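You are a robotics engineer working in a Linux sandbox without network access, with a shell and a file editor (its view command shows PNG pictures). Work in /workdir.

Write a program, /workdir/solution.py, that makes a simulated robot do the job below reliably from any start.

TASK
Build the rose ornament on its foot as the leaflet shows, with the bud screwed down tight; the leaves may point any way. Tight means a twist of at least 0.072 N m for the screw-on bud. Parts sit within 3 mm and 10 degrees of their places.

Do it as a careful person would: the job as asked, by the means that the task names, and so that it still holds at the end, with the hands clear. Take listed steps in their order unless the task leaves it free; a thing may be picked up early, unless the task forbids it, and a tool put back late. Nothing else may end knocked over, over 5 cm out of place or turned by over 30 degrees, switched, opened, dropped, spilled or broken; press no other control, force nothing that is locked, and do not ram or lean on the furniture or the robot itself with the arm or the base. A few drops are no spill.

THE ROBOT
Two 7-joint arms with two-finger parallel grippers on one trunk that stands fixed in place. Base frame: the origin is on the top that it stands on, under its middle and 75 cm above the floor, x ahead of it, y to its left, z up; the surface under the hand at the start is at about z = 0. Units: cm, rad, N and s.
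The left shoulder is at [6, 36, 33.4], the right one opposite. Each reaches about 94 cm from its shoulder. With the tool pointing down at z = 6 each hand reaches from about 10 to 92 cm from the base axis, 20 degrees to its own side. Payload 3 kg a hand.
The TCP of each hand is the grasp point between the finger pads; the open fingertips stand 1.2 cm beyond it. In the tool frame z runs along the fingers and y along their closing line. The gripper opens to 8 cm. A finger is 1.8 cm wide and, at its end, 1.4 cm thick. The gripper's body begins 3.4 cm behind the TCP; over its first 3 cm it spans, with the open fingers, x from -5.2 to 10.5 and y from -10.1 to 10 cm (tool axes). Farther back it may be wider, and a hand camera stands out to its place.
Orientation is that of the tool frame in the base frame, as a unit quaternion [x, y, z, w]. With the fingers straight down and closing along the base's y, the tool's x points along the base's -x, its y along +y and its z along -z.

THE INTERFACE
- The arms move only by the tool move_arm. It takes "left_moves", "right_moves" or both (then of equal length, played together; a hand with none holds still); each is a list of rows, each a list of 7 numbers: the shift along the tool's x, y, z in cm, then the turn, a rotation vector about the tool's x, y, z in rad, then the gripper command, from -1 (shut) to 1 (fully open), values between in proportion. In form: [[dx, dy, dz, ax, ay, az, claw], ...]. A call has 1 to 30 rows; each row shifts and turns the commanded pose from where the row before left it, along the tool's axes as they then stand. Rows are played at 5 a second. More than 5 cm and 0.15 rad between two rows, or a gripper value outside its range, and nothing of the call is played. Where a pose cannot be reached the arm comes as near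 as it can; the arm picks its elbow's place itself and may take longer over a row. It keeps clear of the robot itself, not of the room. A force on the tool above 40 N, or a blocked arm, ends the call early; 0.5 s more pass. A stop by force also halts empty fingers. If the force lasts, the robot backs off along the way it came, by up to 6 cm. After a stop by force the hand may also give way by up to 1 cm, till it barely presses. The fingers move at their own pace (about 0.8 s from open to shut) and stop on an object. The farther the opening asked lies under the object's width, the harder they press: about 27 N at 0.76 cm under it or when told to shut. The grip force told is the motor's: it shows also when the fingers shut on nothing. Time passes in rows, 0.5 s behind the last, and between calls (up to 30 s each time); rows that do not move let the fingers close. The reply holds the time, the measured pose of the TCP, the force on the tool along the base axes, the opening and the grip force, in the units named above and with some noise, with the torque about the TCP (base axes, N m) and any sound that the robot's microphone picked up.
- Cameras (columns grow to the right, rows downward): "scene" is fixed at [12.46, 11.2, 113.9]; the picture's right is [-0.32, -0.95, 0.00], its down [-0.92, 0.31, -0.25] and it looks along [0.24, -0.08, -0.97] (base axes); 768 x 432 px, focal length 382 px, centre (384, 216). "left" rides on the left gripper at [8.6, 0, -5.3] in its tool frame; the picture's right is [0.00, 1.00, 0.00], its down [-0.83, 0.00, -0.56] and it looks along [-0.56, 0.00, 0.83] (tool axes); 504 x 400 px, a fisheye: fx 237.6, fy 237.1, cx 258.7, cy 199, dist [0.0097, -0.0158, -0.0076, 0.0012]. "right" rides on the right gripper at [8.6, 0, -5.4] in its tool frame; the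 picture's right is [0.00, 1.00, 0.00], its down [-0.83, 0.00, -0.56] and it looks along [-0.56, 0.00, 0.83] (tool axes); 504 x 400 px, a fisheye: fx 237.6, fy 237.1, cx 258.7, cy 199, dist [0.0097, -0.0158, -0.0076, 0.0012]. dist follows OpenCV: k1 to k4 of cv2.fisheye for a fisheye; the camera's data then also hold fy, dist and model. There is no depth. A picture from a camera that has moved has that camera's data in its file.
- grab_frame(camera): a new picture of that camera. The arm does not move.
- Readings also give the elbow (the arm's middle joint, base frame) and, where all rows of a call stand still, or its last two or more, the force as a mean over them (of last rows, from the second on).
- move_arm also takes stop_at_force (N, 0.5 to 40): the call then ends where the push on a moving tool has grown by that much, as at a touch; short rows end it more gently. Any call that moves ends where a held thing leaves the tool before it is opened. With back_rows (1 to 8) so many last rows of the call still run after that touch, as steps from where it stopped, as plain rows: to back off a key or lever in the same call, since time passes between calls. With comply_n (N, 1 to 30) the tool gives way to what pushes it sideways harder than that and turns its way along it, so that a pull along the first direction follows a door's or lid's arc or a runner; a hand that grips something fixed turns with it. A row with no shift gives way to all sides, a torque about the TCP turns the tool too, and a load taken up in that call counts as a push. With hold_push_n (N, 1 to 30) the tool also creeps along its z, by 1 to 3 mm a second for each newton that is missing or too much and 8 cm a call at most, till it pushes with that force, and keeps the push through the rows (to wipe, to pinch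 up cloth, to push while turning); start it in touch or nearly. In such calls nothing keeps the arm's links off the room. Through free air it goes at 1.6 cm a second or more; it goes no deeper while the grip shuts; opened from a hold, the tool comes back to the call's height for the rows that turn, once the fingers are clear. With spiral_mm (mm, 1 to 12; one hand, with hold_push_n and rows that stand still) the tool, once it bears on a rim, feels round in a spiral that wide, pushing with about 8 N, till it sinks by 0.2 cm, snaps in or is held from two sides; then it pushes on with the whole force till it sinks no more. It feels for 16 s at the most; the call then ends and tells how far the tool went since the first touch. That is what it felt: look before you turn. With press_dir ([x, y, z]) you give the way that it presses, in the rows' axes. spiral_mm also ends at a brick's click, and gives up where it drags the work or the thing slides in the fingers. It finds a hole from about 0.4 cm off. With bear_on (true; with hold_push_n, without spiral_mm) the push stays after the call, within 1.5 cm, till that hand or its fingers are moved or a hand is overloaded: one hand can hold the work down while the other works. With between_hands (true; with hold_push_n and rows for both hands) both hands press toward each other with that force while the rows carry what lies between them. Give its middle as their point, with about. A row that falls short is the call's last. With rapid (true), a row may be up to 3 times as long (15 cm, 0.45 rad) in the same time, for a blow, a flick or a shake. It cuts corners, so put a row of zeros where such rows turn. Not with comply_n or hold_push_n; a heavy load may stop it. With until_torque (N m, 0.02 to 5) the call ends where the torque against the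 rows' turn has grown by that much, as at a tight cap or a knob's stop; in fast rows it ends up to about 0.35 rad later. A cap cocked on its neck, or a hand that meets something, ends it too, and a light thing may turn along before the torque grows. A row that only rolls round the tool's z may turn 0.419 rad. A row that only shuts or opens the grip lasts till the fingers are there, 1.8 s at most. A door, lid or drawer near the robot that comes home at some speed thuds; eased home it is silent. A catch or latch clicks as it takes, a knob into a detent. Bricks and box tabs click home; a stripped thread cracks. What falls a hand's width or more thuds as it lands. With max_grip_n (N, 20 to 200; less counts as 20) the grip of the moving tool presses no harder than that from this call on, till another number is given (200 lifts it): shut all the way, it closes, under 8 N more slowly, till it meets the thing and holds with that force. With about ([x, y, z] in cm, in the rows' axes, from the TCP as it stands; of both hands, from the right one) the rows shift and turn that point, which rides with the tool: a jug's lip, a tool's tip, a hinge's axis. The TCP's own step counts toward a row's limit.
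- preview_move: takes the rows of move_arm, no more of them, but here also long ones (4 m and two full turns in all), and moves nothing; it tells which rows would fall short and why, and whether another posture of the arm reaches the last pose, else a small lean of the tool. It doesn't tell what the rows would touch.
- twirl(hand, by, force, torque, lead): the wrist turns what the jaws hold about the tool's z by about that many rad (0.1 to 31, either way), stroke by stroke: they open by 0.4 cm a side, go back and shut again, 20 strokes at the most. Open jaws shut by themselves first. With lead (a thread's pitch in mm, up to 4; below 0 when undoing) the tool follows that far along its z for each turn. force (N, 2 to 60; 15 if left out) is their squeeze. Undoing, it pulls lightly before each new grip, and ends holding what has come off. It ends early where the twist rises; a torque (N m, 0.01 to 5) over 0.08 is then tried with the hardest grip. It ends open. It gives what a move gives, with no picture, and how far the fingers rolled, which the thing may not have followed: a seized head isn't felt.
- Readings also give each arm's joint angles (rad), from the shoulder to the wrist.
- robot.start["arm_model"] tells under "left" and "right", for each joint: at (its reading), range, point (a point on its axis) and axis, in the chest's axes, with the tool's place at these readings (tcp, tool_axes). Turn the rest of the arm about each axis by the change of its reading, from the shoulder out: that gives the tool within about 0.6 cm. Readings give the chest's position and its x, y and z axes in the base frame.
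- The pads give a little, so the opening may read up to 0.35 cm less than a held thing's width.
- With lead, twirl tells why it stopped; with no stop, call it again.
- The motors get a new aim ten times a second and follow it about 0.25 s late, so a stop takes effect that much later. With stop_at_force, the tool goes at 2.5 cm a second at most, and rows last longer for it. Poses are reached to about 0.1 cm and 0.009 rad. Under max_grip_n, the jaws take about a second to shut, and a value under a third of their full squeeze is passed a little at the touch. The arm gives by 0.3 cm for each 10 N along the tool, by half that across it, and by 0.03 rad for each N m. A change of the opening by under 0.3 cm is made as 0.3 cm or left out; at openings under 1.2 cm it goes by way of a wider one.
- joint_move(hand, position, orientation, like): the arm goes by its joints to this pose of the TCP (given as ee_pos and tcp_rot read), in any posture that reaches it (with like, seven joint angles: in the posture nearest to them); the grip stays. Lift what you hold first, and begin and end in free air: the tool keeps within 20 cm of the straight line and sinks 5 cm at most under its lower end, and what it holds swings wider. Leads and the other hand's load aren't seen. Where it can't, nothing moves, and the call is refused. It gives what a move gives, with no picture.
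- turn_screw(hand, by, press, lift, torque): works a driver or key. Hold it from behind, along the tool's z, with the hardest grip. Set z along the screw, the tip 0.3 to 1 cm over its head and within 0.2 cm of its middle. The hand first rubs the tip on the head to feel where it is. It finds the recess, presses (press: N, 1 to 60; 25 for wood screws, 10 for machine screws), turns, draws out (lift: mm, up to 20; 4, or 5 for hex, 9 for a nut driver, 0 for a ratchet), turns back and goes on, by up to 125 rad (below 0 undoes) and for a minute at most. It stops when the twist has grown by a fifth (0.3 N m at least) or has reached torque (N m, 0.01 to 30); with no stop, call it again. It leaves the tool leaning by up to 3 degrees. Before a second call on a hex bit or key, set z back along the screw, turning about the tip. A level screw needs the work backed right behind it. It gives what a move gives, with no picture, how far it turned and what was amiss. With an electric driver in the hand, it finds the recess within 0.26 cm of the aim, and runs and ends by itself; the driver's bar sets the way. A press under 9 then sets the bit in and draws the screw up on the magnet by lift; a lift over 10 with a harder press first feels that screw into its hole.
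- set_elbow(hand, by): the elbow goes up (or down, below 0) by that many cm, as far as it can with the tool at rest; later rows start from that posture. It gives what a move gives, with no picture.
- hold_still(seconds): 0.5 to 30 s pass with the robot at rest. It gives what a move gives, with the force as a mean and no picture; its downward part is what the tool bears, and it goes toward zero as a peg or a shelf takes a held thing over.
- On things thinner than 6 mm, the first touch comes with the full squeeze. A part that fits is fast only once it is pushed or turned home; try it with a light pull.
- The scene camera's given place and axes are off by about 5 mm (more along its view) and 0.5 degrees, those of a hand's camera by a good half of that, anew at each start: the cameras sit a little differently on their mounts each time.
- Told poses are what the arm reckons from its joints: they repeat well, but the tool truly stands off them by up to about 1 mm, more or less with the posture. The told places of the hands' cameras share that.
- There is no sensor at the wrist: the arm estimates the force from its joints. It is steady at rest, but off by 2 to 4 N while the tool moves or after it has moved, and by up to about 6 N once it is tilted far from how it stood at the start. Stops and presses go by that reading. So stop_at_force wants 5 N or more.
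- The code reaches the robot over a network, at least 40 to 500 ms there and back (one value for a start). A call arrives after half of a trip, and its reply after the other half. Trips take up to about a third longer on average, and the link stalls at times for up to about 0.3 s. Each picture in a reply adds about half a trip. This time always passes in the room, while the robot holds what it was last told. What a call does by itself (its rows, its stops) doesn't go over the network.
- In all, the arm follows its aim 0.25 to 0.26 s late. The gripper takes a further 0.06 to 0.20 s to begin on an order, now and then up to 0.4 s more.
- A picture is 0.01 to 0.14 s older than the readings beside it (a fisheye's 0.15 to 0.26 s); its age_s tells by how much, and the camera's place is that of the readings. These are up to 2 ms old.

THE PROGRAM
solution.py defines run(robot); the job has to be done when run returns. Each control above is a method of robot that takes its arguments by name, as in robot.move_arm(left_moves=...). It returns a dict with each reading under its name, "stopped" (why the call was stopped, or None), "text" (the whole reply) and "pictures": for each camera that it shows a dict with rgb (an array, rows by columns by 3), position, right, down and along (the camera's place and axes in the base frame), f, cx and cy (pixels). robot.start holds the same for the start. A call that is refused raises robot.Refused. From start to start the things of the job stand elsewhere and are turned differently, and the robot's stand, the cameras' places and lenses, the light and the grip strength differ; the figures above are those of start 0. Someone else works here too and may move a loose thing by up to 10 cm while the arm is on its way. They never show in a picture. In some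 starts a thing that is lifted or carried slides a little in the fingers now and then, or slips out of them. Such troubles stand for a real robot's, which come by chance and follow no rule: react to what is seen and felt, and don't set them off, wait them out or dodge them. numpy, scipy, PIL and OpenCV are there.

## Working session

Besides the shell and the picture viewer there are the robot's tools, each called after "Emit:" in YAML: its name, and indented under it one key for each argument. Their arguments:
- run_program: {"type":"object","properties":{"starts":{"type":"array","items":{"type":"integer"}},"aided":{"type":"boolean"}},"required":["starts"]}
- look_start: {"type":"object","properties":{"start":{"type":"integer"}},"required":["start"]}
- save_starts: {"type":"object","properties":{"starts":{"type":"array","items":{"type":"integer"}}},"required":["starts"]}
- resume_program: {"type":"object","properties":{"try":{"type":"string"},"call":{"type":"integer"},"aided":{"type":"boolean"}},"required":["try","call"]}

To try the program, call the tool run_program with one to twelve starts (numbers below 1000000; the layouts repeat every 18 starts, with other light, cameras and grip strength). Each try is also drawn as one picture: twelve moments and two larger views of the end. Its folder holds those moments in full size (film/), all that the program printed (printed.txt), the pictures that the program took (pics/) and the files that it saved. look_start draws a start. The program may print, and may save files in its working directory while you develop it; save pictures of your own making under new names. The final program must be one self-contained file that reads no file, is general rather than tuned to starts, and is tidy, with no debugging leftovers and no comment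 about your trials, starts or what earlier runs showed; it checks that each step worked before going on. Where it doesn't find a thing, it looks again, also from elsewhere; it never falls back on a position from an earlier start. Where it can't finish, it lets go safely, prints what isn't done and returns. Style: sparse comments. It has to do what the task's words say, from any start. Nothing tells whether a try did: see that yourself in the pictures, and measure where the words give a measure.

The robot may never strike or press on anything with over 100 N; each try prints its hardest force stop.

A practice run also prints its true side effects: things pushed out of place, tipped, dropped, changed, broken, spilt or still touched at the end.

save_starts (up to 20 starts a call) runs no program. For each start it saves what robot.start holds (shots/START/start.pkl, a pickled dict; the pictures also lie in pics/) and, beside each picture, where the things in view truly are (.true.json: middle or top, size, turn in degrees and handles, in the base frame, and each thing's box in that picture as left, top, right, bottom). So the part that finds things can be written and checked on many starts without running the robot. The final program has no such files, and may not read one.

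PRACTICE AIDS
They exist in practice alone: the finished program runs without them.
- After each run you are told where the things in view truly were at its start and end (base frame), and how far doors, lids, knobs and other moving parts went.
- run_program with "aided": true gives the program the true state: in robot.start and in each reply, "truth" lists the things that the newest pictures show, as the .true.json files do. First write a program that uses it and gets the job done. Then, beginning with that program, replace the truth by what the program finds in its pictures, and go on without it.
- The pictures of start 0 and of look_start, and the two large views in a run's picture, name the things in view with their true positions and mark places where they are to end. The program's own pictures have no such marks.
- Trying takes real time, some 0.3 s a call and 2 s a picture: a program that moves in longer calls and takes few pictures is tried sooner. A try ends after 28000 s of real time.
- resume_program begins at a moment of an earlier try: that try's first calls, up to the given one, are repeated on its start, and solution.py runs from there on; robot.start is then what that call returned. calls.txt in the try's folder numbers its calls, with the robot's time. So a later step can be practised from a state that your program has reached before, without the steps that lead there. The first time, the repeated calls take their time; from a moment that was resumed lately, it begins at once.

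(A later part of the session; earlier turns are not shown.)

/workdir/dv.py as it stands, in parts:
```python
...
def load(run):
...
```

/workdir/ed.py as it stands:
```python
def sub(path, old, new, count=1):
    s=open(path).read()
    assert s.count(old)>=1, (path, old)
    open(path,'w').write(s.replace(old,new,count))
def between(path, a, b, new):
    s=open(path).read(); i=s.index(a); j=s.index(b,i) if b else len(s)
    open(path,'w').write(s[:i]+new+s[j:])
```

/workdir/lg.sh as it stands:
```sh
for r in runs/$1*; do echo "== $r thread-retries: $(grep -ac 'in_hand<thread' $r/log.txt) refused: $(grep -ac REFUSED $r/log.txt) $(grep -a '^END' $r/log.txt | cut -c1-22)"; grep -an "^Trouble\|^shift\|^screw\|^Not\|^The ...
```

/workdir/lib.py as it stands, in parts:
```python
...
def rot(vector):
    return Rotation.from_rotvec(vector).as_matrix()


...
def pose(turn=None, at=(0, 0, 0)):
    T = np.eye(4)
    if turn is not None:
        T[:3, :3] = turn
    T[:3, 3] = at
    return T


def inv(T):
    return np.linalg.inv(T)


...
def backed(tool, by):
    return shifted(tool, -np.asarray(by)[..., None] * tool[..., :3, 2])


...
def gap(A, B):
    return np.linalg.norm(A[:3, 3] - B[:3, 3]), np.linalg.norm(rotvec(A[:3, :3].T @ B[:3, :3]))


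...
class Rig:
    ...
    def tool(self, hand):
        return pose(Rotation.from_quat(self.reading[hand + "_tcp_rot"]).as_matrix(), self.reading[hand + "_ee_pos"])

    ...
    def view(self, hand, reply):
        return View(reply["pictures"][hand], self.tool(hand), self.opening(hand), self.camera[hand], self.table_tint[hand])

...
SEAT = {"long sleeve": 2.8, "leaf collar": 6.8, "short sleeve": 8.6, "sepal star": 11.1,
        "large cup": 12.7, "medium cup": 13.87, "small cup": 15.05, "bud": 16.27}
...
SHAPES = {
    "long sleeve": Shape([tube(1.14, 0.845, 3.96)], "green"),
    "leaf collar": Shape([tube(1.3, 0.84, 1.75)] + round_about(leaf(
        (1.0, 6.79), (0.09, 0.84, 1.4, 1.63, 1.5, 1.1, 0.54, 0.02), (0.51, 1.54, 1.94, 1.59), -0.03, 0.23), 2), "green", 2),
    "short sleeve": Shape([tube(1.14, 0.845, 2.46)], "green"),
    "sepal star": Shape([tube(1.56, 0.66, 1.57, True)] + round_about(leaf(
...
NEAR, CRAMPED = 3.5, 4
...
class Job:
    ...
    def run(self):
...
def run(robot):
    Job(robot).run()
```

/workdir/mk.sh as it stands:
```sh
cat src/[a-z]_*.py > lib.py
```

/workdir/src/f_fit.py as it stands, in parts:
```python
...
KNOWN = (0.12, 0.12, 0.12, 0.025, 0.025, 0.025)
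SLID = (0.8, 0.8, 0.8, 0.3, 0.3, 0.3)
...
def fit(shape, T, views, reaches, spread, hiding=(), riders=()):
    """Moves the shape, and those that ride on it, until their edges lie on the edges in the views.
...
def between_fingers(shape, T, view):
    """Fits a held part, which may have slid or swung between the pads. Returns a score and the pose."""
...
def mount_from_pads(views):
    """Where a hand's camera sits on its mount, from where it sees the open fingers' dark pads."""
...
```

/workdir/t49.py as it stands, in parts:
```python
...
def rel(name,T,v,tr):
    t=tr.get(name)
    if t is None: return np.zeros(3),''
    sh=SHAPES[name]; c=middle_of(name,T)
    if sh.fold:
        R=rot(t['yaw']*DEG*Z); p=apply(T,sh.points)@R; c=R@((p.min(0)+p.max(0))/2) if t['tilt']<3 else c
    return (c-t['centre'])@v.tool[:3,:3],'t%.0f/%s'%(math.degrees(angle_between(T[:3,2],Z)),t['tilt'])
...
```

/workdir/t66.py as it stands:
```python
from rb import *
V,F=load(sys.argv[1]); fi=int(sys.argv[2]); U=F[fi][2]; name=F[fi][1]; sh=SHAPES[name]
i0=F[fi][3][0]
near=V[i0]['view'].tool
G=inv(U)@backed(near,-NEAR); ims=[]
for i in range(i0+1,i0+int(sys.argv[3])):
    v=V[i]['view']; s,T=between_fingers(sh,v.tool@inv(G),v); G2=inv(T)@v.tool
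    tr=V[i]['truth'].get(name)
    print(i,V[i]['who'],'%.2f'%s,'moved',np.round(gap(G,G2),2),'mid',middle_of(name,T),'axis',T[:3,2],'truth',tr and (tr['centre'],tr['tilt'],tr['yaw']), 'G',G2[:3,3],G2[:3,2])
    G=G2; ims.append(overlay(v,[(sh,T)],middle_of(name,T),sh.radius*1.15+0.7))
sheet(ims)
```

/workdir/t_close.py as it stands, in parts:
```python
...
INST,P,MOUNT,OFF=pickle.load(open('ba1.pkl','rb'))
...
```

View /workdir/m0.png

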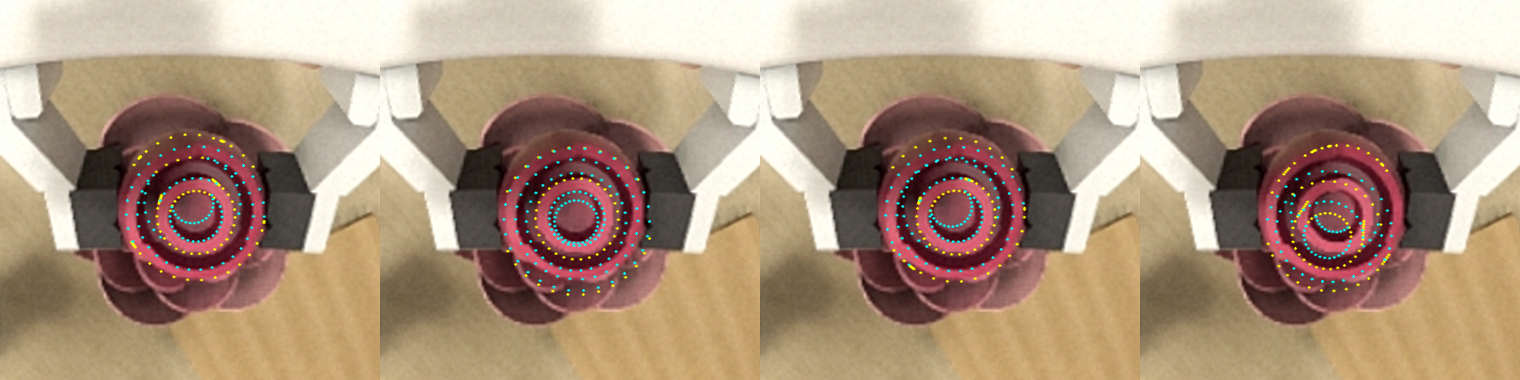

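```bash
cd /workdir; python3 - <<'E'
from ed import *
between('src/f_fit.py','def between_fingers(','def mount_from_pads(','''def between_fingers(shape, T, view):
    """Fits a held part, which may have slid or swung between the pads. Returns a score and the pose."""
    def judged(spread, reaches, x=0, z=0, swing=0):
        start = view.tool @ pose(rot(swing * Y), (x, 0, z)) @ inv(view.tool) @ T
        U, score = fit(shape, start, [view], (*reaches, 3, 2, 2), spread)
        return score - 0.04 * (spread is SLID) - np.dot(gap(T, U), (0.04, 0.3)), U

    fits = [judged(KNOWN, [5]), judged(SLID, [5]), judged(SLID, [14, 9, 6])]
    if max(map(first, fits)) < 0.76:
        fits += [judged(KNOWN, [4], swing=swing) for swing in np.linspace(-0.33, 0.33, 12)]
        fits += [judged(KNOWN, [4], x, z) for x, z in itertools.product(np.linspace(-0.6, 0.6, 5), repeat=2)]
    if max(map(first, fits)) < 0.7:
        fits += [judged(SLID, [9, 5], *slip) for slip in itertools.product(
            (0, -0.6, 0.6, -1.2, 1.2), (0, -0.8, 0.8, -1.6, 1.6), (0, -0.2, 0.2))]
    return max(fits, key=first)


''')
E
./mk.sh; cat > t68.py <<'E'
from t49 import *
def one(run):
    V,F=load(run); out=[]
    for k,(who,name,U,vs,sc) in enumerate(F):
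        if not who.startswith('confirm') or vs[0]+1>=len(V) or not V[vs[0]+1]['who'].startswith('take') or V[vs[0]+2]['who'].startswith(('shift','surv')): continue
        i=vs[0]; G=inv(U)@backed(V[i]['view'].tool,-NEAR)
        while i+1<len(V) and (i==vs[0] or V[i+1]['who'].startswith(('put_on','thread'))) and i<vs[0]+5:
            i+=1; v=V[i]['view']; E=v.tool@inv(G); t0=time.time()
            a,A=between_fingers(SHAPES[name],E,v); e,tt=rel(name,A,v,V[i]['truth']); w=V[i]['who'][:4]
            out.append((name,a,e,'%s #%d v%d %s %s %.2f(%.2f/%.1f) %s %s %.1fs'%(run[-7:],k,i,name[:5],w,a,gap(A,E)[0],math.degrees(gap(A,E)[1]),e,tt,time.time()-t0),w,gap(A,E)))
            G=inv(A)@v.tool
    return out
if __name__=='__main__':
    runs=[r[5:] for a in sys.argv[1:] for r in sorted(glob.glob('runs/%s*'%a))]
    with Pool(2) as P: R=sum(P.map(one,runs),[])
    for n,a,e,s,w,g in R:
        if a<0.68 or np.linalg.norm(e)>0.27 or g[0]>0.35 or g[1]>0.07: print(s)
    for n in SEAT:
        r=[x for x in R if x[0]==n]; e=np.array([x[2] for x in r if x[4]=='put_'])
        print(n,len(r),np.percentile([x[1] for x in r],[0,10,50]),e.mean(0),e.std(0))
E
export OMP_NUM_THREADS=1 OPENBLAS_NUM_THREADS=1; time python3 t68.py 031 032
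```

```text
start73 #57 v48 short take 0.86(0.36/1.4) [ 0.08 -0.12 -0.18] t89/89 0.1s
start73 #67 v54 sepal take 0.90(0.13/0.7) [ 0.24 -0.07 -0.1 ] t0/0 0.1s
start73 #121 v84 small take 0.79(0.45/7.2) [-0.21 -0.1   0.  ] t3/2 0.1s
start73 #162 v109 bud put_ 0.82(0.29/0.5) [ 0.06 -0.19 -0.18] t1/2 0.5s
start73 #254 v156 bud take 0.75(0.46/2.9) [-0.03 -0.1  -0.07] t85/85 0.5s
start82 #34 v40 short take 0.86(0.40/0.5) [ 0.07 -0.04 -0.11] t1/1 0.1s
start82 #83 v64 small take 0.82(0.41/1.5) [-0.08 -0.02 -0.01] t21/21 0.1s
start83 #37 v32 sepal take 0.91(0.02/0.7) [-0.29 -0.06 -0.03] t26/26 0.1s
start87 #4 v14 long  take 0.81(1.20/0.4) [ 0.03  0.02 -0.05] t1/0 0.8s
start87 #58 v54 large put_ 0.74(0.90/7.7) [0.09 0.22 0.05] t4/4 0.7s
start87 #122 v90 bud take 0.81(0.45/1.3) [-0.05  0.03 -0.  ] t89/89 0.1s
start87 #204 v137 bud take 0.80(0.39/1.2) [0.02 0.05 0.01] t88/89 0.1s
start89 #32 v26 short take 0.86(0.36/1.2) [ 0.03 -0.05 -0.06] t89/89 0.0s
start89 #56 v38 large take 0.83(0.37/3.9) [-0.14  0.04 -0.1 ] t14/14 0.1s
start89 #56 v39 large put_ 0.82(0.25/4.1) [-0.03 -0.06 -0.17] t2/2 0.1s
tart100 #43 v53 large put_ 0.82(0.39/1.7) [-0.    0.12 -0.  ] t2/2 0.1s
start76 #6 v19 long  take 0.83(0.38/1.0) [ 0.02 -0.01 -0.04] t1/0 0.0s
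start78 #64 v57 bud take 0.79(0.57/0.6) [ 0.04  0.02 -0.04] t88/89 0.1s
start80 #60 v50 small take 0.82(0.08/5.1) [ 0.05 -0.09  0.1 ] t26/27 0.1s
start80 #83 v75 bud take 0.80(0.45/0.6) [ 0.02 -0.03  0.04] t89/89 0.4s
start84 #4 v14 long  take 0.82(1.42/0.4) [ 0.05  0.05 -0.08] t0/0 0.8s
start84 #46 v53 large put_ 0.78(0.63/3.3) [-0.21 -0.12 -0.16] t3/3 0.1s
start86 #69 v65 bud thre 0.74(0.72/8.6) [-0.02 -0.05  0.14] t10/7 0.5s
start88 #51 v56 large take 0.83(0.50/2.9) [-0.11  0.16 -0.14] t17/17 0.1s
long sleeve 29 [0.77 0.83 0.87] [ 0.06 -0.01 -0.05] [0.06 0.04 0.05]
leaf collar 28 [0.85 0.87 0.92] [ 0.01 -0.   -0.05] [0.04 0.06 0.05]
short sleeve 28 [0.78 0.83 0.86] [ 0.11 -0.   -0.08] [0.04 0.06 0.04]
sepal star 28 [0.86 0.86 0.9 ] [-0.03  0.   -0.03] [0.06 0.04 0.05]
large cup 28 [0.74 0.78 0.83] [-0.01 -0.   -0.05] [0.08 0.09 0.07]
medium cup 28 [0.77 0.82 0.86] [ 0.02 -0.   -0.05] [0.04 0.05 0.04]
small cup 28 [0.76 0.77 0.82] [-0.04 -0.01 -0.01] [0.05 0.05 0.04]
bud 58 [0.72 0.75 0.81] [ 0.05 -0.02 -0.05] [0.09 0.07 0.04]
real	0m15.564s
user	0m26.912s
sys	0m2.140s
```

```bash
cd /workdir; python3 t66.py 032_start86 69 5; python3 - <<'E'
from t68 import *
for r in one('032_start86'):
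    if r[0]=='bud': print(r[3])
E
```

```text
62 take<add<step 0.81 moved [0.07 0.01] mid [36.95 43.65 12.47] axis [ 0.48 -0.88  0.03] truth ([36.9, 43.7, 12.7], 89, 30.0) G [0.36 0.02 4.71] [-0.94 -0.   -0.35]
63 put_on<add<step 0.73 moved [0.05 0.04] mid [28.8   1.88 27.65] axis [0.03 0.04 1.  ] truth ([28.7, 1.8, 27.8], 6, 10.0) G [0.31 0.   4.7 ] [-0.92 -0.   -0.39]
64 thread<put_on<add 0.78 moved [0.04 0.01] mid [26.36 -1.56 20.89] axis [0.06 0.09 0.99] truth ([26.3, -1.6, 21.0], 9, 10.0) G [ 0.28 -0.01  4.68] [-0.92 -0.   -0.39]
65 thread<put_on<add 0.74 moved [0.03 0.15] mid [26.37 -1.33 20.93] axis [0.12 0.12 0.99] truth ([26.4, -1.2, 21.0], 7, 10.0) G [ 0.3  -0.    4.65] [-0.85  0.   -0.52]
start86 #69 v62 bud take 0.81(0.04/0.3) [ 0.14 -0.02  0.2 ] t88/89 0.1s
start86 #69 v63 bud put_ 0.73(0.13/2.1) [-0.18 -0.04 -0.06] t3/6 0.4s
start86 #69 v64 bud thre 0.78(0.02/0.3) [-0.13 -0.03 -0.04] t6/9 0.1s
start86 #69 v65 bud thre 0.74(0.72/8.6) [-0.02 -0.05  0.14] t10/7 0.4s
start86 #69 v66 bud thre 0.83(0.03/0.1) [-0.02 -0.07  0.15] t2/4 0.1s
```

```bash
cd /workdir; ./mk.sh; cat lib.py x_dev.py > solution.py; python3 -c "import solution"
```

```text
(no output)
```

Emit:
run_program:
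  starts: [118,94,91,105,136,103]
  aided: true

```text
start 118: the program ran to its end; ended at 1140 s after 514 calls; force stops 0; side effects: none; picture: runs/033_start118/film.png
truly, at the start (base frame, cm): ornament foot middle [25.5, -4.0, 8.7], turned 10.0 degrees; long stem sleeve middle [37.0, 37.3, 2.9], turned -107.0 degrees; leaf collar middle [19.9, -14.6, 1.9], turned 7.0 degrees; short stem sleeve middle [32.9, -14.1, 2.2], turned 95.0 degrees; sepal star middle [19.0, 22.8, 1.7], turned 160.0 degrees; large petal cup middle [25.2, 37.3, 3.2], turned -84.0 degrees; medium petal cup middle [34.0, -31.9, 3.1], turned -142.0 degrees; small petal cup middle [31.3, 12.3, 2.4], turned 72.0 degrees; screw-on bud middle [23.9, -42.4, 2.5], turned 13.0 degrees; bird house ornament middle [50.9, -60.7, 13.8], turned -144.0 degrees; oval sign middle [50.0, -59.5, 9.1], turned -144.0 degrees; glue nozzle middle [48.0, -34.5, 16.9], turned to 120.0 degrees (shut 0.0, open 120.0); narrow two-petal cone middle [57.2, -6.8, 0.7], its own corners [[54.7, -7.4, 1.5], [54.6, -7.5, 0.9], [57.1, -9.5, 1.1], [58.5, -5.5, 0.4]], 100% lying open; thirty second key middle [20.7, -55.9, 9.9], slid to -0.0 (shut 0.0, open 0.2); wide two-petal cone middle [49.6, -3.6, 1.1], its own corners [[46.6, -2.8, 2.3], [48.6, -6.3, 0.1], [49.7, -7.0, 1.5], [51.4, -2.1, 0.4]], 47% lying open; glue bottle collar middle [48.0, -34.5, 15.0], turned -128.0 degrees
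truly, at the end (base frame, cm): ornament foot middle [25.5, -4.0, 8.7], turned 10.0 degrees; long stem sleeve middle [25.4, -4.0, 4.8], turned 135.0 degrees; leaf collar middle [25.6, -4.0, 7.8], turned 87.0 degrees; short stem sleeve middle [25.5, -3.9, 9.8], turned 77.0 degrees; sepal star middle [25.6, -4.4, 11.9], turned 10.0 degrees; large petal cup middle [25.7, -4.1, 15.0], turned -135.0 degrees; medium petal cup middle [25.6, -4.1, 16.1], turned 9.0 degrees; small petal cup middle [25.5, -4.0, 17.1], turned 81.0 degrees; screw-on bud middle [25.5, -4.0, 19.4], turned 80.0 degrees
truly, parts that move: glue nozzle turns from 0 (shut) to 120 (open) degrees: 120 at the start, 120 to 120 on the way, 120 at the end; thirty second key slides from 0 (shut) to 2 (open) mm: -0 at the start, -0 to -0 on the way, -0 at the end; sixty second key slides from 0 (shut) to 2 (open) mm: -0 at the start, -0 to -0 on the way, -0 at the end

start 94: the program ran to its end; ended at 1212 s after 608 calls; force stops 0; side effects: none; picture: runs/033_start94/film.png
truly, at the start (base frame, cm): ornament foot middle [29.3, 1.2, 8.7], turned -164.0 degrees; long stem sleeve middle [24.0, 40.9, 2.9], turned 23.0 degrees; leaf collar middle [21.9, -16.0, 1.9], turned 110.0 degrees; short stem sleeve middle [39.1, -23.8, 1.1], turned 81.0 degrees; sepal star middle [22.4, 19.2, 1.7], turned -85.0 degrees; large petal cup middle [34.8, 38.4, 3.2], turned -154.0 degrees; medium petal cup middle [31.2, -31.8, 3.1], turned -162.0 degrees; small petal cup middle [35.5, 19.4, 2.9], turned 116.0 degrees; screw-on bud middle [34.1, -14.3, 2.5], turned 114.0 degrees; glue nozzle middle [48.0, -34.5, 16.9], turned to 120.0 degrees (shut 0.0, open 120.0); glue bottle collar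 middle [48.0, -34.5, 15.0], turned -128.0 degrees; glue bottle middle [48.0, -34.5, 7.8], turned -128.0 degrees; leaflet middle [66.8, 18.0, 13.3], turned -90.0 degrees; flattened three-petal cone middle [50.9, 18.6, 1.2], its own corners [[50.1, 20.8, 0.1], [47.4, 15.8, 0.0], [56.0, 14.2, 0.5], [50.5, 20.8, 0.3]], 62% lying open; wide three-petal cone middle [43.2, 9.7, 1.8], its own corners [[39.7, 13.0, 1.6], [40.5, 5.7, 0.9], [42.3, 5.7, 3.0], [45.8, 10.3, 0.3]], 49% lying open; bird house ornament middle [50.9, -60.7, 13.8], turned -144.0 degrees
truly, at the end (base frame, cm): ornament foot middle [29.3, 1.2, 8.7], turned -164.0 degrees; long stem sleeve middle [29.4, 1.2, 4.8], turned -38.0 degrees; leaf collar middle [29.3, 1.2, 7.8], turned -162.0 degrees; short stem sleeve middle [29.4, 1.2, 9.8], turned -129.0 degrees; sepal star middle [29.0, 1.2, 11.9], turned -92.0 degrees; large petal cup middle [29.4, 1.0, 14.9], turned -163.0 degrees; medium petal cup middle [29.2, 1.3, 16.1], turned -164.0 degrees; small petal cup middle [39.8, -22.6, 2.0], turned -31.0 degrees; screw-on bud middle [46.1, 28.3, 1.6], turned 84.0 degrees
truly, parts that move: glue nozzle turns from 0 (shut) to 120 (open) degrees: 120 at the start, 120 to 120 on the way, 120 at the end; thirty second key slides from 0 (shut) to 2 (open) mm: -0 at the start, -0 to -0 on the way, -0 at the end; sixty second key slides from 0 (shut) to 2 (open) mm: -0 at the start, -0 to -0 on the way, -0 at the end

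start 91: the program ran to its end; ended at 1443 s after 625 calls; force stops 0; side effects: none; picture: runs/033_start91/film.png
truly, at the start (base frame, cm): ornament foot middle [23.7, -1.8, 8.7], turned -3.0 degrees; long stem sleeve middle [19.1, 26.2, 2.9], turned -174.0 degrees; leaf collar middle [21.0, -31.9, 1.9], turned -81.0 degrees; short stem sleeve middle [18.9, -43.3, 2.2], turned -10.0 degrees; sepal star middle [21.1, 13.6, 1.7], turned -59.0 degrees; large petal cup middle [30.9, 34.0, 3.2], turned -125.0 degrees; medium petal cup middle [35.5, -36.1, 3.1], turned 170.0 degrees; small petal cup middle [33.4, 12.5, 2.9], turned 130.0 degrees; screw-on bud middle [27.3, -16.6, 2.5], turned -75.0 degrees; bird house ornament middle [50.9, -60.7, 13.8], turned -144.0 degrees; glue nozzle middle [48.0, -34.5, 16.9], turned to 120.0 degrees (shut 0.0, open 120.0); rose bouquet middle [42.7, -81.1, 14.5], turned -90.0 degrees; oval sign middle [50.0, -59.5, 9.1], turned -144.0 degrees; glue bottle collar middle [48.0, -34.5, 15.0], turned -128.0 degrees; narrow two-petal cone middle [57.2, -6.8, 0.7], its own corners [[54.7, -7.4, 1.5], [54.6, -7.5, 0.9], [57.1, -9.5, 1.1], [58.5, -5.5, 0.4]], 100% lying open; leaflet middle [66.8, 18.0, 13.3], turned -90.0 degrees
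truly, at the end (base frame, cm): ornament foot middle [23.8, -1.5, 8.7], turned -8.0 degrees; long stem sleeve middle [23.8, -1.5, 4.8], turned -163.0 degrees; leaf collar middle [23.7, -1.5, 7.8], turned -91.0 degrees; short stem sleeve middle [23.8, -1.5, 9.8], turned 21.0 degrees; sepal star middle [23.4, -1.6, 11.9], turned -80.0 degrees; large petal cup middle [23.9, -1.7, 15.0], turned -152.0 degrees; medium petal cup middle [23.9, -1.5, 16.1], turned 64.0 degrees; small petal cup middle [23.8, -1.6, 17.1], turned 136.0 degrees; screw-on bud middle [23.8, -1.5, 19.4], turned 71.0 degrees
truly, parts that move: glue nozzle turns from 0 (shut) to 120 (open) degrees: 120 at the start, 120 to 120 on the way, 120 at the end; thirty second key slides from 0 (shut) to 2 (open) mm: -0 at the start, -0 to -0 on the way, -0 at the end; sixty second key slides from 0 (shut) to 2 (open) mm: -0 at the start, -0 to -0 on the way, -0 at the end

start 105: the program ran to its end; ended at 1183 s after 501 calls; force stops 0; side effects: none; picture: runs/033_start105/film.png
truly, at the start (base frame, cm): ornament foot middle [28.4, -4.8, 8.7], turned -104.0 degrees; long stem sleeve middle [37.1, 24.0, 2.9], turned 139.0 degrees; leaf collar middle [19.6, -22.8, 1.9], turned -86.0 degrees; short stem sleeve middle [23.8, -40.6, 2.2], turned 17.0 degrees; sepal star middle [21.4, 23.3, 1.7], turned 173.0 degrees; large petal cup middle [25.1, 38.0, 3.2], turned -133.0 degrees; medium petal cup middle [30.5, -29.9, 3.1], turned -16.0 degrees; small petal cup middle [34.9, 16.0, 2.9], turned 62.0 degrees; screw-on bud middle [37.7, -37.9, 1.8], turned 67.0 degrees; bird house ornament middle [50.9, -60.7, 13.8], turned -144.0 degrees; glue nozzle middle [48.0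, -34.5, 16.9], turned to 120.0 degrees (shut 0.0, open 120.0); glue bottle collar middle [48.0, -34.5, 15.0], turned -128.0 degrees; oval sign middle [50.0, -59.5, 9.1], turned -144.0 degrees; orange middle [67.4, -59.1, 16.4], turned -90.0 degrees; orange middle [64.7, -52.6, 10.6], turned -41.0 degrees; glue bottle middle [48.0, -34.5, 7.8], turned -128.0 degrees
truly, at the end (base frame, cm): ornament foot middle [28.5, -4.8, 8.7], turned -105.0 degrees; leaf collar middle [28.4, -4.8, 7.8], turned 124.0 degrees; large petal cup middle [28.6, -4.6, 15.0], turned -34.0 degrees; medium petal cup middle [28.3, -4.8, 16.1], turned -106.0 degrees; small petal cup middle [28.4, -4.8, 17.1], turned 38.0 degrees; screw-on bud middle [28.5, -4.8, 19.4], turned -116.0 degrees
truly, parts that move: glue nozzle turns from 0 (shut) to 120 (open) degrees: 120 at the start, 120 to 120 on the way, 120 at the end; thirty second key slides from 0 (shut) to 2 (open) mm: -0 at the start, -0 to -0 on the way, -0 at the end; sixty second key slides from 0 (shut) to 2 (open) mm: -0 at the start, -0 to -0 on the way, -0 at the end

start 136: the program ran to its end; ended at 1219 s after 575 calls; force stops 0; side effects: none; picture: runs/033_start136/film.png
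truly, at the start (base frame, cm): ornament foot middle [25.5, -4.0, 8.7], turned 10.0 degrees; long stem sleeve middle [37.0, 37.3, 2.9], turned -107.0 degrees; leaf collar middle [19.9, -14.6, 1.9], turned 7.0 degrees; short stem sleeve middle [32.9, -14.1, 2.2], turned 95.0 degrees; sepal star middle [19.0, 22.8, 1.7], turned 160.0 degrees; large petal cup middle [25.2, 37.3, 3.2], turned -84.0 degrees; medium petal cup middle [34.0, -31.9, 3.1], turned -142.0 degrees; small petal cup middle [31.3, 12.3, 2.4], turned 72.0 degrees; screw-on bud middle [23.9, -42.4, 2.5], turned 13.0 degrees; glue nozzle middle [48.0, -34.5, 16.9], turned to 120.0 degrees (shut 0.0, open 120.0); glue bottle collar middle [48.0, -34.5, 15.0], turned -128.0 degrees; bird house ornament middle [50.9, -60.7, 13.8], turned -144.0 degrees; wide two-petal cone middle [49.6, -3.6, 1.1], its own corners [[46.6, -2.8, 2.3], [48.6, -6.3, 0.1], [49.7, -7.0, 1.5], [51.4, -2.1, 0.4]], 47% lying open; narrow three-petal cone middle [42.9, 1.4, 2.7], its own corners [[40.3, 4.3, 0.2], [41.7, -2.4, 0.2], [45.4, -1.4, 0.2], [46.0, 4.1, 0.1]], 67% lying open; oval sign middle [50.0, -59.5, 9.1], turned -144.0 degrees; glue bottle middle [48.0, -34.5, 7.8], turned -128.0 degrees
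truly, at the end (base frame, cm): ornament foot middle [30.7, -4.7, 8.7], turned 3.0 degrees; long stem sleeve middle [30.8, -4.7, 4.8], turned -108.0 degrees; leaf collar middle [30.7, -4.7, 7.8], turned 41.0 degrees; short stem sleeve middle [30.7, -4.6, 9.8], turned 116.0 degrees; sepal star middle [31.1, -4.8, 11.9], turned 75.0 degrees; large petal cup middle [30.9, -4.8, 15.0], turned -139.0 degrees; medium petal cup middle [30.8, -4.8, 16.1], turned 5.0 degrees; small petal cup middle [30.7, -4.7, 17.1], turned 76.0 degrees; screw-on bud middle [30.7, -4.7, 19.4], turned 60.0 degrees
truly, parts that move: glue nozzle turns from 0 (shut) to 120 (open) degrees: 120 at the start, 120 to 120 on the way, 120 at the end; thirty second key slides from 0 (shut) to 2 (open) mm: -0 at the start, -0 to -0 on the way, -0 at the end; sixty second key slides from 0 (shut) to 2 (open) mm: -0 at the start, -0 to -0 on the way, -0 at the end; glue gun trigger slides from 0 (shut) to 12 (open) mm: -0 at the start, -0 to -0 on the way, -0 at the end

start 103: the program ran to its end; ended at 1046 s after 439 calls; force stops 0; side effects: none; picture: runs/033_start103/film.png
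truly, at the start (base frame, cm): ornament foot middle [29.5, 2.2, 8.7], turned -112.0 degrees; long stem sleeve middle [34.1, 29.1, 2.9], turned -64.0 degrees; leaf collar middle [20.9, -26.7, 1.9], turned 0.0 degrees; short stem sleeve middle [22.6, -42.9, 2.2], turned -35.0 degrees; sepal star middle [22.7, 19.4, 1.7], turned -84.0 degrees; large petal cup middle [32.7, 39.1, 3.2], turned 72.0 degrees; medium petal cup middle [25.2, -14.4, 3.1], turned -79.0 degrees; small petal cup middle [35.7, 18.9, 2.9], turned -68.0 degrees; screw-on bud middle [44.3, -15.1, 1.6], turned -169.0 degrees; glue nozzle middle [48.0, -34.5, 16.9], turned to 120.0 degrees (shut 0.0, open 120.0); glue bottle collar middle [48.0, -34.5, 15.0], turned -128.0 degrees; glue bottle middle [48.0, -34.5, 7.8], turned -128.0 degrees; leaflet middle [66.8, 18.0, 13.3], turned -90.0 degrees; orange middle [64.7, -52.6, 10.6], turned -41.0 degrees; bird house ornament middle [50.9, -60.7, 13.8], turned -144.0 degrees; flattened three-petal cone middle [50.9, 18.6, 1.2], its own corners [[50.1, 20.8, 0.1], [47.4, 15.8, 0.0], [56.0, 14.2, 0.5], [50.5, 20.8, 0.3]], 62% lying open
truly, at the end (base frame, cm): ornament foot middle [29.6, 2.3, 8.7], turned -115.0 degrees; long stem sleeve middle [29.6, 2.3, 4.8], turned -69.0 degrees; leaf collar middle [29.6, 2.3, 7.8], turned -66.0 degrees; short stem sleeve middle [29.6, 2.3, 9.8], turned -26.0 degrees; sepal star middle [29.2, 2.5, 11.9], turned -115.0 degrees; large petal cup middle [29.6, 2.1, 15.0], turned 172.0 degrees; medium petal cup middle [29.4, 2.3, 16.1], turned -116.0 degrees; small petal cup middle [29.6, 2.4, 17.1], turned -43.0 degrees; screw-on bud middle [29.6, 2.3, 19.4], turned -157.0 degrees
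truly, parts that move: glue nozzle turns from 0 (shut) to 120 (open) degrees: 120 at the start, 120 to 120 on the way, 120 at the end; thirty second key slides from 0 (shut) to 2 (open) mm: -0 at the start, -0 to -0 on the way, -0 at the end; sixty second key slides from 0 (shut) to 2 (open) mm: -0 at the start, -0 to -0 on the way, -0 at the end
```

```bash
cd /workdir; ./lg.sh 033
```

```text
== runs/033_start103 thread-retries: 0 refused: 0 END t=1046 cpu 123 {'f
108:shift ['bud']  t=0 call 345 cpu 73
130:screw []  t=0 call 417 cpu 121
140:The rose is built and its bud is tight.
== runs/033_start105 thread-retries: 0 refused: 0 END t=1182 cpu 129 {'f
36:Trouble: the short sleeve is not where it was seen
121:shift ['bud']  t=0 call 410 cpu 82
139:screw []  t=0 call 479 cpu 127
149:The rose is built and its bud is tight.
== runs/033_start118 thread-retries: 0 refused: 0 END t=1140 cpu 189 {'f
112:shift ['bud']  t=0 call 356 cpu 68
118:Trouble: the bud does not sit in the hand as it should
136:shift ['bud']  t=0 call 430 cpu 139
156:screw []  t=0 call 492 cpu 187
166:The rose is built and its bud is tight.
== runs/033_start136 thread-retries: 0 refused: 0 END t=1219 cpu 311 {'f
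6:Trouble: the foot is not where it was seen
44:Trouble: the short sleeve is not where it was seen
135:shift ['bud']  t=0 call 437 cpu 100
138:Trouble: there is no way to get at the bud
157:shift ['bud']  t=0 call 487 cpu 248
177:screw []  t=0 call 554 cpu 310
187:The rose is built and its bud is tight.
== runs/033_start91 thread-retries: 0 refused: 0 END t=1443 cpu 324 {'f
7:shift ['bud']  t=0 call 53 cpu 19
54:shift ['short sleeve']  t=0 call 204 cpu 60
68:Trouble: the short sleeve is not where it was seen
83:shift ['short sleeve']  t=0 call 276 cpu 135
164:shift ['bud']  t=0 call 539 cpu 291
182:screw []  t=0 call 596 cpu 323
196:The rose is built and its bud is tight.
== runs/033_start94 thread-retries: 0 refused: 0 END t=1212 cpu 274 {'f
8:shift ['bud']  t=0 call 53 cpu 22
24:  call 113 move_arm play<jaws<let_go<put_on [29.3   1.11 17.07] w3.35  ['heard: thud']
72:Trouble: the right hand did not get there: stopped in row 6 (right hand): the held thing left the tool; the commanded pose is now the mea
121:  call 375 joint_move swing<reach<travel<put_on [33.97  2.72 28.94] w0.0 stopped (left hand): the held thing left the tool; the commande
122:Trouble: the left arm was stopped: stopped (left hand): the held thing left the tool; the commanded pose is now the measured one
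146:shift ['small cup']  t=0 call 422 cpu 103
162:shift ['small cup']  t=0 call 438 cpu 133
176:Trouble: the small cup is not where it was seen
200:shift ['small cup']  t=0 call 495 cpu 167
214:Trouble: the small cup is not where it was seen
238:shift ['small cup']  t=0 call 558 cpu 203
252:shift ['small cup']  t=0 call 571 cpu 227
266:shift ['small cup']  t=0 call 584 cpu 233
280:shift ['small cup']  t=0 call 599 cpu 261
291:Not done: the small cup is not on the stem, the bud is not on the stem, the bud is not tight.
```

```bash
cd /workdir; sed -n '62,76p;112,292p' runs/033_start94/log.txt | grep -av "measure_foot\|find_foot" | awk '!/best_rest/ || / 0\.[7-9][0-9] moved/' | cut -c1-200
```

```text
   fit#34 fit_ornament<foot_shift foot v[39] 0.83 moved 0.01/0.0 err [ 0.06 -0.1   0.  ] tilt 0/0 dyaw -0
   fit#35 on_stem<add sepal star v[39] 0.85 moved 0.01/0.2 err [-0.01 -0.08 -0.02] tilt 0/0 dyaw 0
add ['large cup']  t=0 call 220 cpu 56
   fit#36 best_rest<inspect large cup v[40, 41] 0.77 moved 0.05/23.3 err [ 0.05 -0.04 -0.  ] tilt 0/0 dyaw -1
   fit#37 best_rest<inspect large cup v[40, 41] 0.81 moved 0.04/0.7 err [ 0.05 -0.05 -0.02] tilt 0/0 dyaw -1
   fit#38 best_rest<inspect large cup v[40, 41] 0.77 moved 0.05/24.7 err [ 0.05 -0.05 -0.01] tilt 0/0 dyaw -1
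take large cup: right kind (-1, 0) sweep 0.0/0.00 lift [ 0.   0.  10.1] q [1.07 0.65 0.01 1.6  0.71 0.68 0.11]
   fit#39 confirm<take large cup v[42] 0.67 moved 0.06/0.3 err [-0.01 -0.05 -0.01] tilt 0/0 dyaw -0
  call 238 move_arm play<jaws<take<add [37.22 33.21  5.34] F[1.7, 1.5, 2.4] M[-0.14, 0.01, 0.14] w0.43  []
  call 240 move_arm play<line<go<take [37.26 33.16 15.17] F[0.0, 2.4, 1.7] M[-0.29, -0.3, -0.07] w0.0 stopped in row 6 (right hand): the held thing left the tool; the commanded pose is now the measure
Trouble: the right hand did not get there: stopped in row 6 (right hand): the held thing left the tool; the commanded pose is now the measured one
recover []  t=436 call 240 cpu 59
survey []  t=437 call 241 cpu 59
take small cup: left kind (1, 0) sweep 0.0/0.00 lift [ 0.   0.  10.1] q [ 0.34 -0.35  0.    2.87  0.33  0.68 -0.41]
   fit#74 confirm<take small cup v[68] 0.88 moved 0.07/0.1 err [-0.02 -0.07  0.04] tilt 0/0 dyaw 0
  call 370 move_arm play<jaws<take<add [36.87 21.94  5.1 ] F[0.4, -0.5, 1.1] M[-0.21, 0.1, 0.09] w0.43  []
  call 375 joint_move swing<reach<travel<put_on [33.97  2.72 28.94] F[1.3, -0.9, 0.6] M[0.02, 0.19, 0.22] w0.0 stopped (left hand): the held thing left the tool; the commanded pose is now the measured
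Trouble: the left arm was stopped: stopped (left hand): the held thing left the tool; the commanded pose is now the measured one
recover []  t=661 call 375 cpu 85
survey []  t=662 call 376 cpu 85
add ['small cup']  t=0 call 413 cpu 100
   fit#86 best_rest<inspect small cup v[80, 81] 0.82 moved 0.08/29.0 err [-0.04  0.04  0.1 ] tilt 179/180 dyaw 35
   fit#87 best_rest<inspect small cup v[80, 81] 0.80 moved 0.09/5.7 err [-0.03  0.04  0.09] tilt 179/180 dyaw 36
   fit#88 best_rest<inspect small cup v[80, 81] 0.81 moved 0.10/18.4 err [-0.03  0.03  0.07] tilt 180/180 dyaw -36
shift ['small cup']  t=0 call 422 cpu 103
plan_shift ['small cup']  t=0 call 422 cpu 103
plan_drag ['small cup']  t=0 call 422 cpu 103
  -> right by [-0.78 -4.43  0.  ] lift [0.   0.   6.86] q [ 0.65  0.04  0.    2.45  0.09  1.   -2.18]
  call 423 joint_move swing<reach<travel<drag [38.53 -5.67 20.37] F[2.1, 2.0, -0.9] M[-0.22, 0.18, -0.1] w7.99  []
  call 424 joint_move swing<reach<travel<drag [38.1  -8.   18.41] F[-0.8, 3.5, 0.5] M[-0.37, -0.22, 0.15] w7.99  []
  call 425 joint_move swing<reach<travel<drag [ 37.57 -10.52  16.68] F[1.3, 1.9, 0.3] M[-0.16, 0.18, -0.04] w7.99  []
  call 426 move_arm play<jaws<drag<shift [ 37.57 -10.52  16.69] F[1.2, 2.1, 0.4] M[-0.17, 0.18, -0.03] w7.99  []
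  call 427 move_arm play<line<feel<drag [ 37.64 -10.54   9.85] F[-1.9, 1.3, 0.9] M[0.04, -0.25, 0.21] w7.99  []
  call 428 move_arm play<line<feel<drag [ 37.52 -10.49   6.57] F[0.4, 2.1, 1.3] M[-0.37, -0.01, 0.05] w7.99 stopped in row 19 (right hand): the force on the tool changed by as much as was asked; the c
  call 429 move_arm play<line<feel<drag [ 37.54 -10.45   6.57] F[1.2, 2.1, 1.9] M[-0.09, -0.04, -0.11] w7.99 stopped in row 3 (right hand): the force on the tool changed by as much as was asked; the c
  call 430 move_arm play<line<drag<shift [ 36.74 -14.82   6.63] F[1.4, 4.4, 3.1] M[-0.03, 0.23, -0.06] w7.99  []
add ['small cup']  t=790 call 431 cpu 131
   fit#95 best_rest<inspect small cup v[82, 83] 0.80 moved 0.45/22.3 err [-0.    0.05  0.1 ] tilt 179/180 dyaw 36
   fit#96 best_rest<inspect small cup v[82, 83] 0.80 moved 0.46/2.1 err [-0.    0.05  0.1 ] tilt 179/180 dyaw 36
   fit#97 best_rest<inspect small cup v[82, 83] 0.80 moved 0.47/25.7 err [-0.    0.05  0.1 ] tilt 179/180 dyaw 36
shift ['small cup']  t=0 call 438 cpu 133
plan_shift ['small cup']  t=0 call 438 cpu 133
plan_drag ['small cup']  t=0 call 438 cpu 133
  -> right by [-0.78 -4.43  0.  ] lift [0.   0.   6.86] q [ 0.58 -0.06 -0.    2.58  0.14  0.93  0.96]
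  call 439 joint_move swing<reach<travel<drag [ 36.42 -14.23  16.53] F[2.7, 2.1, 0.7] M[-0.11, 0.3, 0.11] w7.99  []
  call 440 move_arm play<jaws<drag<shift [ 36.39 -14.22  16.51] F[3.0, 2.1, 0.8] M[-0.1, 0.31, 0.1] w7.99  []
  call 441 move_arm play<line<feel<drag [ 36.39 -14.25   9.73] F[1.5, 3.5, 2.2] M[-0.3, 0.2, 0.03] w7.99  []
  call 442 move_arm play<line<feel<drag [ 36.45 -14.18   6.36] F[0.8, 2.0, 2.0] M[-0.18, 0.04, 0.27] w7.99 stopped in row 20 (right hand): the force on the tool changed by as much as was asked; the co
  call 443 move_arm play<line<feel<drag [ 36.44 -14.21   6.35] F[0.0, 2.1, 0.6] M[-0.08, 0.08, 0.08] w7.99 stopped in row 3 (right hand): the force on the tool changed by as much as was asked; the com
  call 444 move_arm play<line<drag<shift [ 36.07 -16.93   6.74] F[1.5, 3.8, 1.0] M[-0.31, 0.05, 0.02] w7.99 stopped in row 9 (right hand): the force on the tool changed by as much as was asked; the co
add ['small cup']  t=834 call 445 cpu 151
Trouble: the small cup is not where it was seen
recover []  t=0 call 451 cpu 153
survey []  t=0 call 451 cpu 153
add ['small cup']  t=0 call 486 cpu 164
   fit#112 best_rest<inspect small cup v[94, 95] 0.81 moved 0.23/26.9 err [ 0.03 -0.01  0.07] tilt 179/180 dyaw 36
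   fit#113 best_rest<inspect small cup v[94, 95] 0.81 moved 0.23/2.9 err [ 0.03 -0.01  0.07] tilt 180/180 dyaw 36
   fit#114 best_rest<inspect small cup v[94, 95] 0.80 moved 0.23/21.1 err [ 0.03 -0.01  0.07] tilt 179/180 dyaw 36
shift ['small cup']  t=0 call 495 cpu 167
plan_shift ['small cup']  t=0 call 495 cpu 167
plan_drag ['small cup']  t=0 call 495 cpu 167
  -> right by [-0.78 -4.43  0.  ] lift [0.   0.   6.89] q [ 0.58 -0.    0.    2.51  0.04  0.96  0.76]
  call 496 joint_move swing<reach<travel<drag [ 38.62 -14.21  16.56] F[0.5, 4.8, 0.7] M[-0.47, 0.24, 0.15] w7.99  []
  call 497 move_arm play<jaws<drag<shift [ 38.63 -14.21  16.55] F[0.5, 4.7, 0.6] M[-0.46, 0.26, 0.14] w7.99  []
  call 498 move_arm play<line<feel<drag [ 38.55 -14.19   9.62] F[-1.0, 1.0, 1.6] M[-0.15, -0.16, -0.11] w7.99  []
  call 499 move_arm play<line<feel<drag [ 38.62 -14.19   6.35] F[1.7, 2.5, 0.9] M[-0.16, 0.01, -0.01] w7.99 stopped in row 20 (right hand): the force on the tool changed by as much as was asked; the c
  call 500 move_arm play<line<feel<drag [ 38.62 -14.14   6.37] F[0.1, 2.5, 1.2] M[-0.35, 0.0, 0.21] w7.99 stopped in row 3 (right hand): the force on the tool changed by as much as was asked; the comm
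  call 501 move_arm play<line<drag<shift [ 37.96 -18.49   6.88] F[1.1, 3.0, 1.0] M[-0.23, 0.11, 0.04] w7.99 stopped in row 12 (right hand): the force on the tool changed by as much as was asked; the c
add ['small cup']  t=955 call 502 cpu 186
Trouble: the small cup is not where it was seen
recover []  t=0 call 508 cpu 188
survey []  t=0 call 508 cpu 188
add ['small cup']  t=0 call 549 cpu 200
   fit#135 best_rest<inspect small cup v[108, 109] 0.80 moved 0.20/27.7 err [0.01 0.05 0.08] tilt 179/180 dyaw 36
   fit#136 best_rest<inspect small cup v[108, 109] 0.80 moved 0.20/3.8 err [0.01 0.05 0.08] tilt 179/180 dyaw 36
   fit#137 best_rest<inspect small cup v[108, 109] 0.80 moved 0.20/20.1 err [0.01 0.05 0.08] tilt 179/180 dyaw 36
shift ['small cup']  t=0 call 558 cpu 203
plan_shift ['small cup']  t=0 call 558 cpu 203
plan_drag ['small cup']  t=0 call 558 cpu 203
  -> right by [ 4.23 -1.54  0.  ] lift [0.   0.   6.87] q [ 0.59  0.    0.    2.51 -0.08  0.93  0.5 ]
  call 559 joint_move swing<reach<travel<drag [ 39.57 -14.72  16.35] F[0.8, 3.0, -0.1] M[-0.3, -0.09, 0.02] w7.99  []
  call 560 move_arm play<jaws<drag<shift [ 39.56 -14.69  16.35] F[0.8, 2.9, -0.1] M[-0.28, -0.08, 0.0] w7.99  []
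  call 561 move_arm play<line<feel<drag [ 39.65 -14.69   9.66] F[0.4, 3.0, 2.2] M[-0.17, -0.09, 0.2] w7.99  []
  call 562 move_arm play<line<feel<drag [ 39.61 -14.57   6.27] F[2.3, 2.6, 0.5] M[-0.32, 0.16, 0.09] w7.99 stopped in row 20 (right hand): the force on the tool changed by as much as was asked; the co
  call 563 move_arm play<line<feel<drag [ 39.56 -14.65   6.24] F[1.0, 1.7, 0.5] M[-0.12, 0.1, 0.04] w7.99 stopped in row 3 (right hand): the force on the tool changed by as much as was asked; the comm
  call 564 move_arm play<line<drag<shift [ 43.83 -16.13   6.33] F[-1.4, 1.6, 1.5] M[-0.17, -0.26, 0.23] w7.99  []
add ['small cup']  t=1084 call 565 cpu 225
   fit#144 best_rest<inspect small cup v[110, 111] 0.82 moved 0.61/23.8 err [-0.03 -0.04  0.05] tilt 180/180 dyaw 36
   fit#145 best_rest<inspect small cup v[110, 111] 0.82 moved 0.60/0.8 err [-0.03 -0.04  0.05] tilt 180/180 dyaw 36
   fit#146 best_rest<inspect small cup v[110, 111] 0.80 moved 0.61/23.7 err [-0.02  0.01  0.09] tilt 179/180 dyaw 36
shift ['small cup']  t=0 call 571 cpu 227
plan_shift ['small cup']  t=0 call 571 cpu 227
plan_drag ['small cup']  t=0 call 571 cpu 227
  -> right by [-0.78 -4.43  0.  ] lift [0.   0.   6.91] q [ 0.54  0.09 -0.    2.4  -0.22  0.93  0.2 ]
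  call 572 joint_move swing<reach<travel<drag [ 45.02 -15.82  16.33] F[-0.6, 0.9, 1.2] M[-0.22, -0.16, -0.02] w7.99  []
  call 573 move_arm play<jaws<drag<shift [ 44.98 -15.8   16.33] F[-1.2, 1.0, 1.4] M[-0.22, -0.18, 0.0] w7.99  []
  call 574 move_arm play<line<feel<drag [ 45.07 -15.74   9.53] F[-0.7, 0.5, 2.5] M[-0.08, -0.1, 0.25] w7.99  []
  call 575 move_arm play<line<feel<drag [ 44.89 -15.64   6.26] F[1.1, 2.4, 1.6] M[-0.12, 0.05, -0.03] w7.99 stopped in row 20 (right hand): the force on the tool changed by as much as was asked; the c
  call 576 move_arm play<line<feel<drag [ 44.95 -15.68   6.26] F[-0.4, 2.6, 0.4] M[-0.18, -0.08, 0.05] w7.99 stopped in row 3 (right hand): the force on the tool changed by as much as was asked; the c
  call 577 move_arm play<line<drag<shift [ 44.19 -20.16   6.32] F[-1.6, 3.3, 1.3] M[-0.34, 0.16, -0.01] w7.99  []
add ['small cup']  t=1115 call 578 cpu 231
   fit#147 best_rest<inspect small cup v[112, 113] 0.81 moved 0.22/23.8 err [-0.06 -0.01  0.07] tilt 180/180 dyaw 35
   fit#148 best_rest<inspect small cup v[112, 113] 0.83 moved 0.20/0.1 err [-0.02 -0.03  0.05] tilt 180/180 dyaw 36
   fit#149 best_rest<inspect small cup v[112, 113] 0.83 moved 0.20/23.3 err [-0.02 -0.04  0.05] tilt 180/180 dyaw -36
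shift ['small cup']  t=0 call 584 cpu 233
plan_shift ['small cup']  t=0 call 584 cpu 233
plan_drag ['small cup']  t=0 call 584 cpu 233
  -> right by [-0.78 -4.43  0.  ] lift [0.   0.   6.91] q [ 0.6  -0.08  0.    2.62 -0.12  0.88 -0.95]
  call 585 joint_move swing<reach<travel<drag [ 37.19 -16.2   16.37] F[-0.1, 2.6, -0.6] M[-0.26, -0.05, -0.23] w7.99  []
  call 586 move_arm play<jaws<drag<shift [ 37.18 -16.21  16.35] F[-0.1, 2.5, -0.6] M[-0.25, -0.01, -0.22] w7.99  []
  call 587 move_arm play<line<feel<drag [ 37.19 -16.12   9.51] F[2.5, 2.0, 0.9] M[-0.14, -0.01, -0.08] w7.99  []
  call 588 move_arm play<line<feel<drag [ 37.25 -16.12   6.21] F[-0.2, 1.8, 1.1] M[-0.19, 0.06, 0.11] w7.99 stopped in row 19 (right hand): the force on the tool changed by as much as was asked; the c
  call 589 move_arm play<line<feel<drag [ 37.21 -16.11   6.21] F[1.7, 2.1, 1.7] M[-0.13, 0.02, 0.0] w7.99 stopped in row 3 (right hand): the force on the tool changed by as much as was asked; the comm
  call 590 move_arm play<line<drag<shift [ 36.42 -20.52   6.16] F[-0.8, 4.1, 3.1] M[-0.3, -0.12, -0.15] w7.99  []
add ['small cup']  t=1168 call 591 cpu 259
   fit#150 best_rest<inspect small cup v[114, 115] 0.87 moved 0.10/22.4 err [ 0.05 -0.04  0.05] tilt 180/180 dyaw 34
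   fit#151 best_rest<inspect small cup v[114, 115] 0.88 moved 0.10/0.8 err [ 0.05 -0.03  0.05] tilt 180/180 dyaw 35
   fit#152 best_rest<inspect small cup v[114, 115] 0.84 moved 0.08/24.7 err [ 0.04 -0.    0.05] tilt 180/180 dyaw 35
shift ['small cup']  t=0 call 599 cpu 261
plan_shift ['small cup']  t=0 call 599 cpu 261
plan_drag ['small cup']  t=0 call 599 cpu 261
  -> right by [-3.45 -2.89  0.  ] lift [0.   0.   6.91] q [ 0.51 -0.1  -0.    2.63  0.11  0.91 -0.55]
  call 600 joint_move swing<reach<travel<drag [ 36.96 -17.35  16.46] F[1.1, 1.6, -1.4] M[-0.09, -0.04, -0.14] w7.99  []
  call 601 move_arm play<jaws<drag<shift [ 37.   -17.36  16.48] F[1.2, 1.7, -1.2] M[-0.11, -0.04, -0.13] w7.99  []
  call 602 move_arm play<line<feel<drag [ 37.04 -17.38   9.56] F[1.2, 0.7, 1.9] M[0.03, 0.01, 0.11] w7.99  []
  call 603 move_arm play<line<feel<drag [ 37.06 -17.43   6.33] F[0.6, 1.1, 1.6] M[-0.3, -0.09, 0.08] w7.99 stopped in row 19 (right hand): the force on the tool changed by as much as was asked; the co
  call 604 move_arm play<line<feel<drag [ 37.08 -17.45   6.34] F[-0.7, 1.6, 2.9] M[-0.26, -0.34, 0.06] w7.99 stopped in row 3 (right hand): the force on the tool changed by as much as was asked; the c
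  call 605 move_arm play<line<drag<shift [ 33.72 -20.28   6.65] F[3.3, 3.7, 8.2] M[-0.56, -0.09, -0.01] w7.99  []
recover []  t=1208 call 606 cpu 274
Not done: the small cup is not on the stem, the bud is not on the stem, the bud is not tight.
END t=1212 cpu 274 {'foot': ([29.3, 1.2, 8.7], -164.0, 0, 0.0), 'long sleeve': ([29.4, 1.2, 4.8], -38.0, 0, 2.8), 'leaf collar': ([29.3, 1.2, 7.8], -162.0, 0, 6.8), 'short sleeve': ([29.4, 1.2, 9.8], 
```

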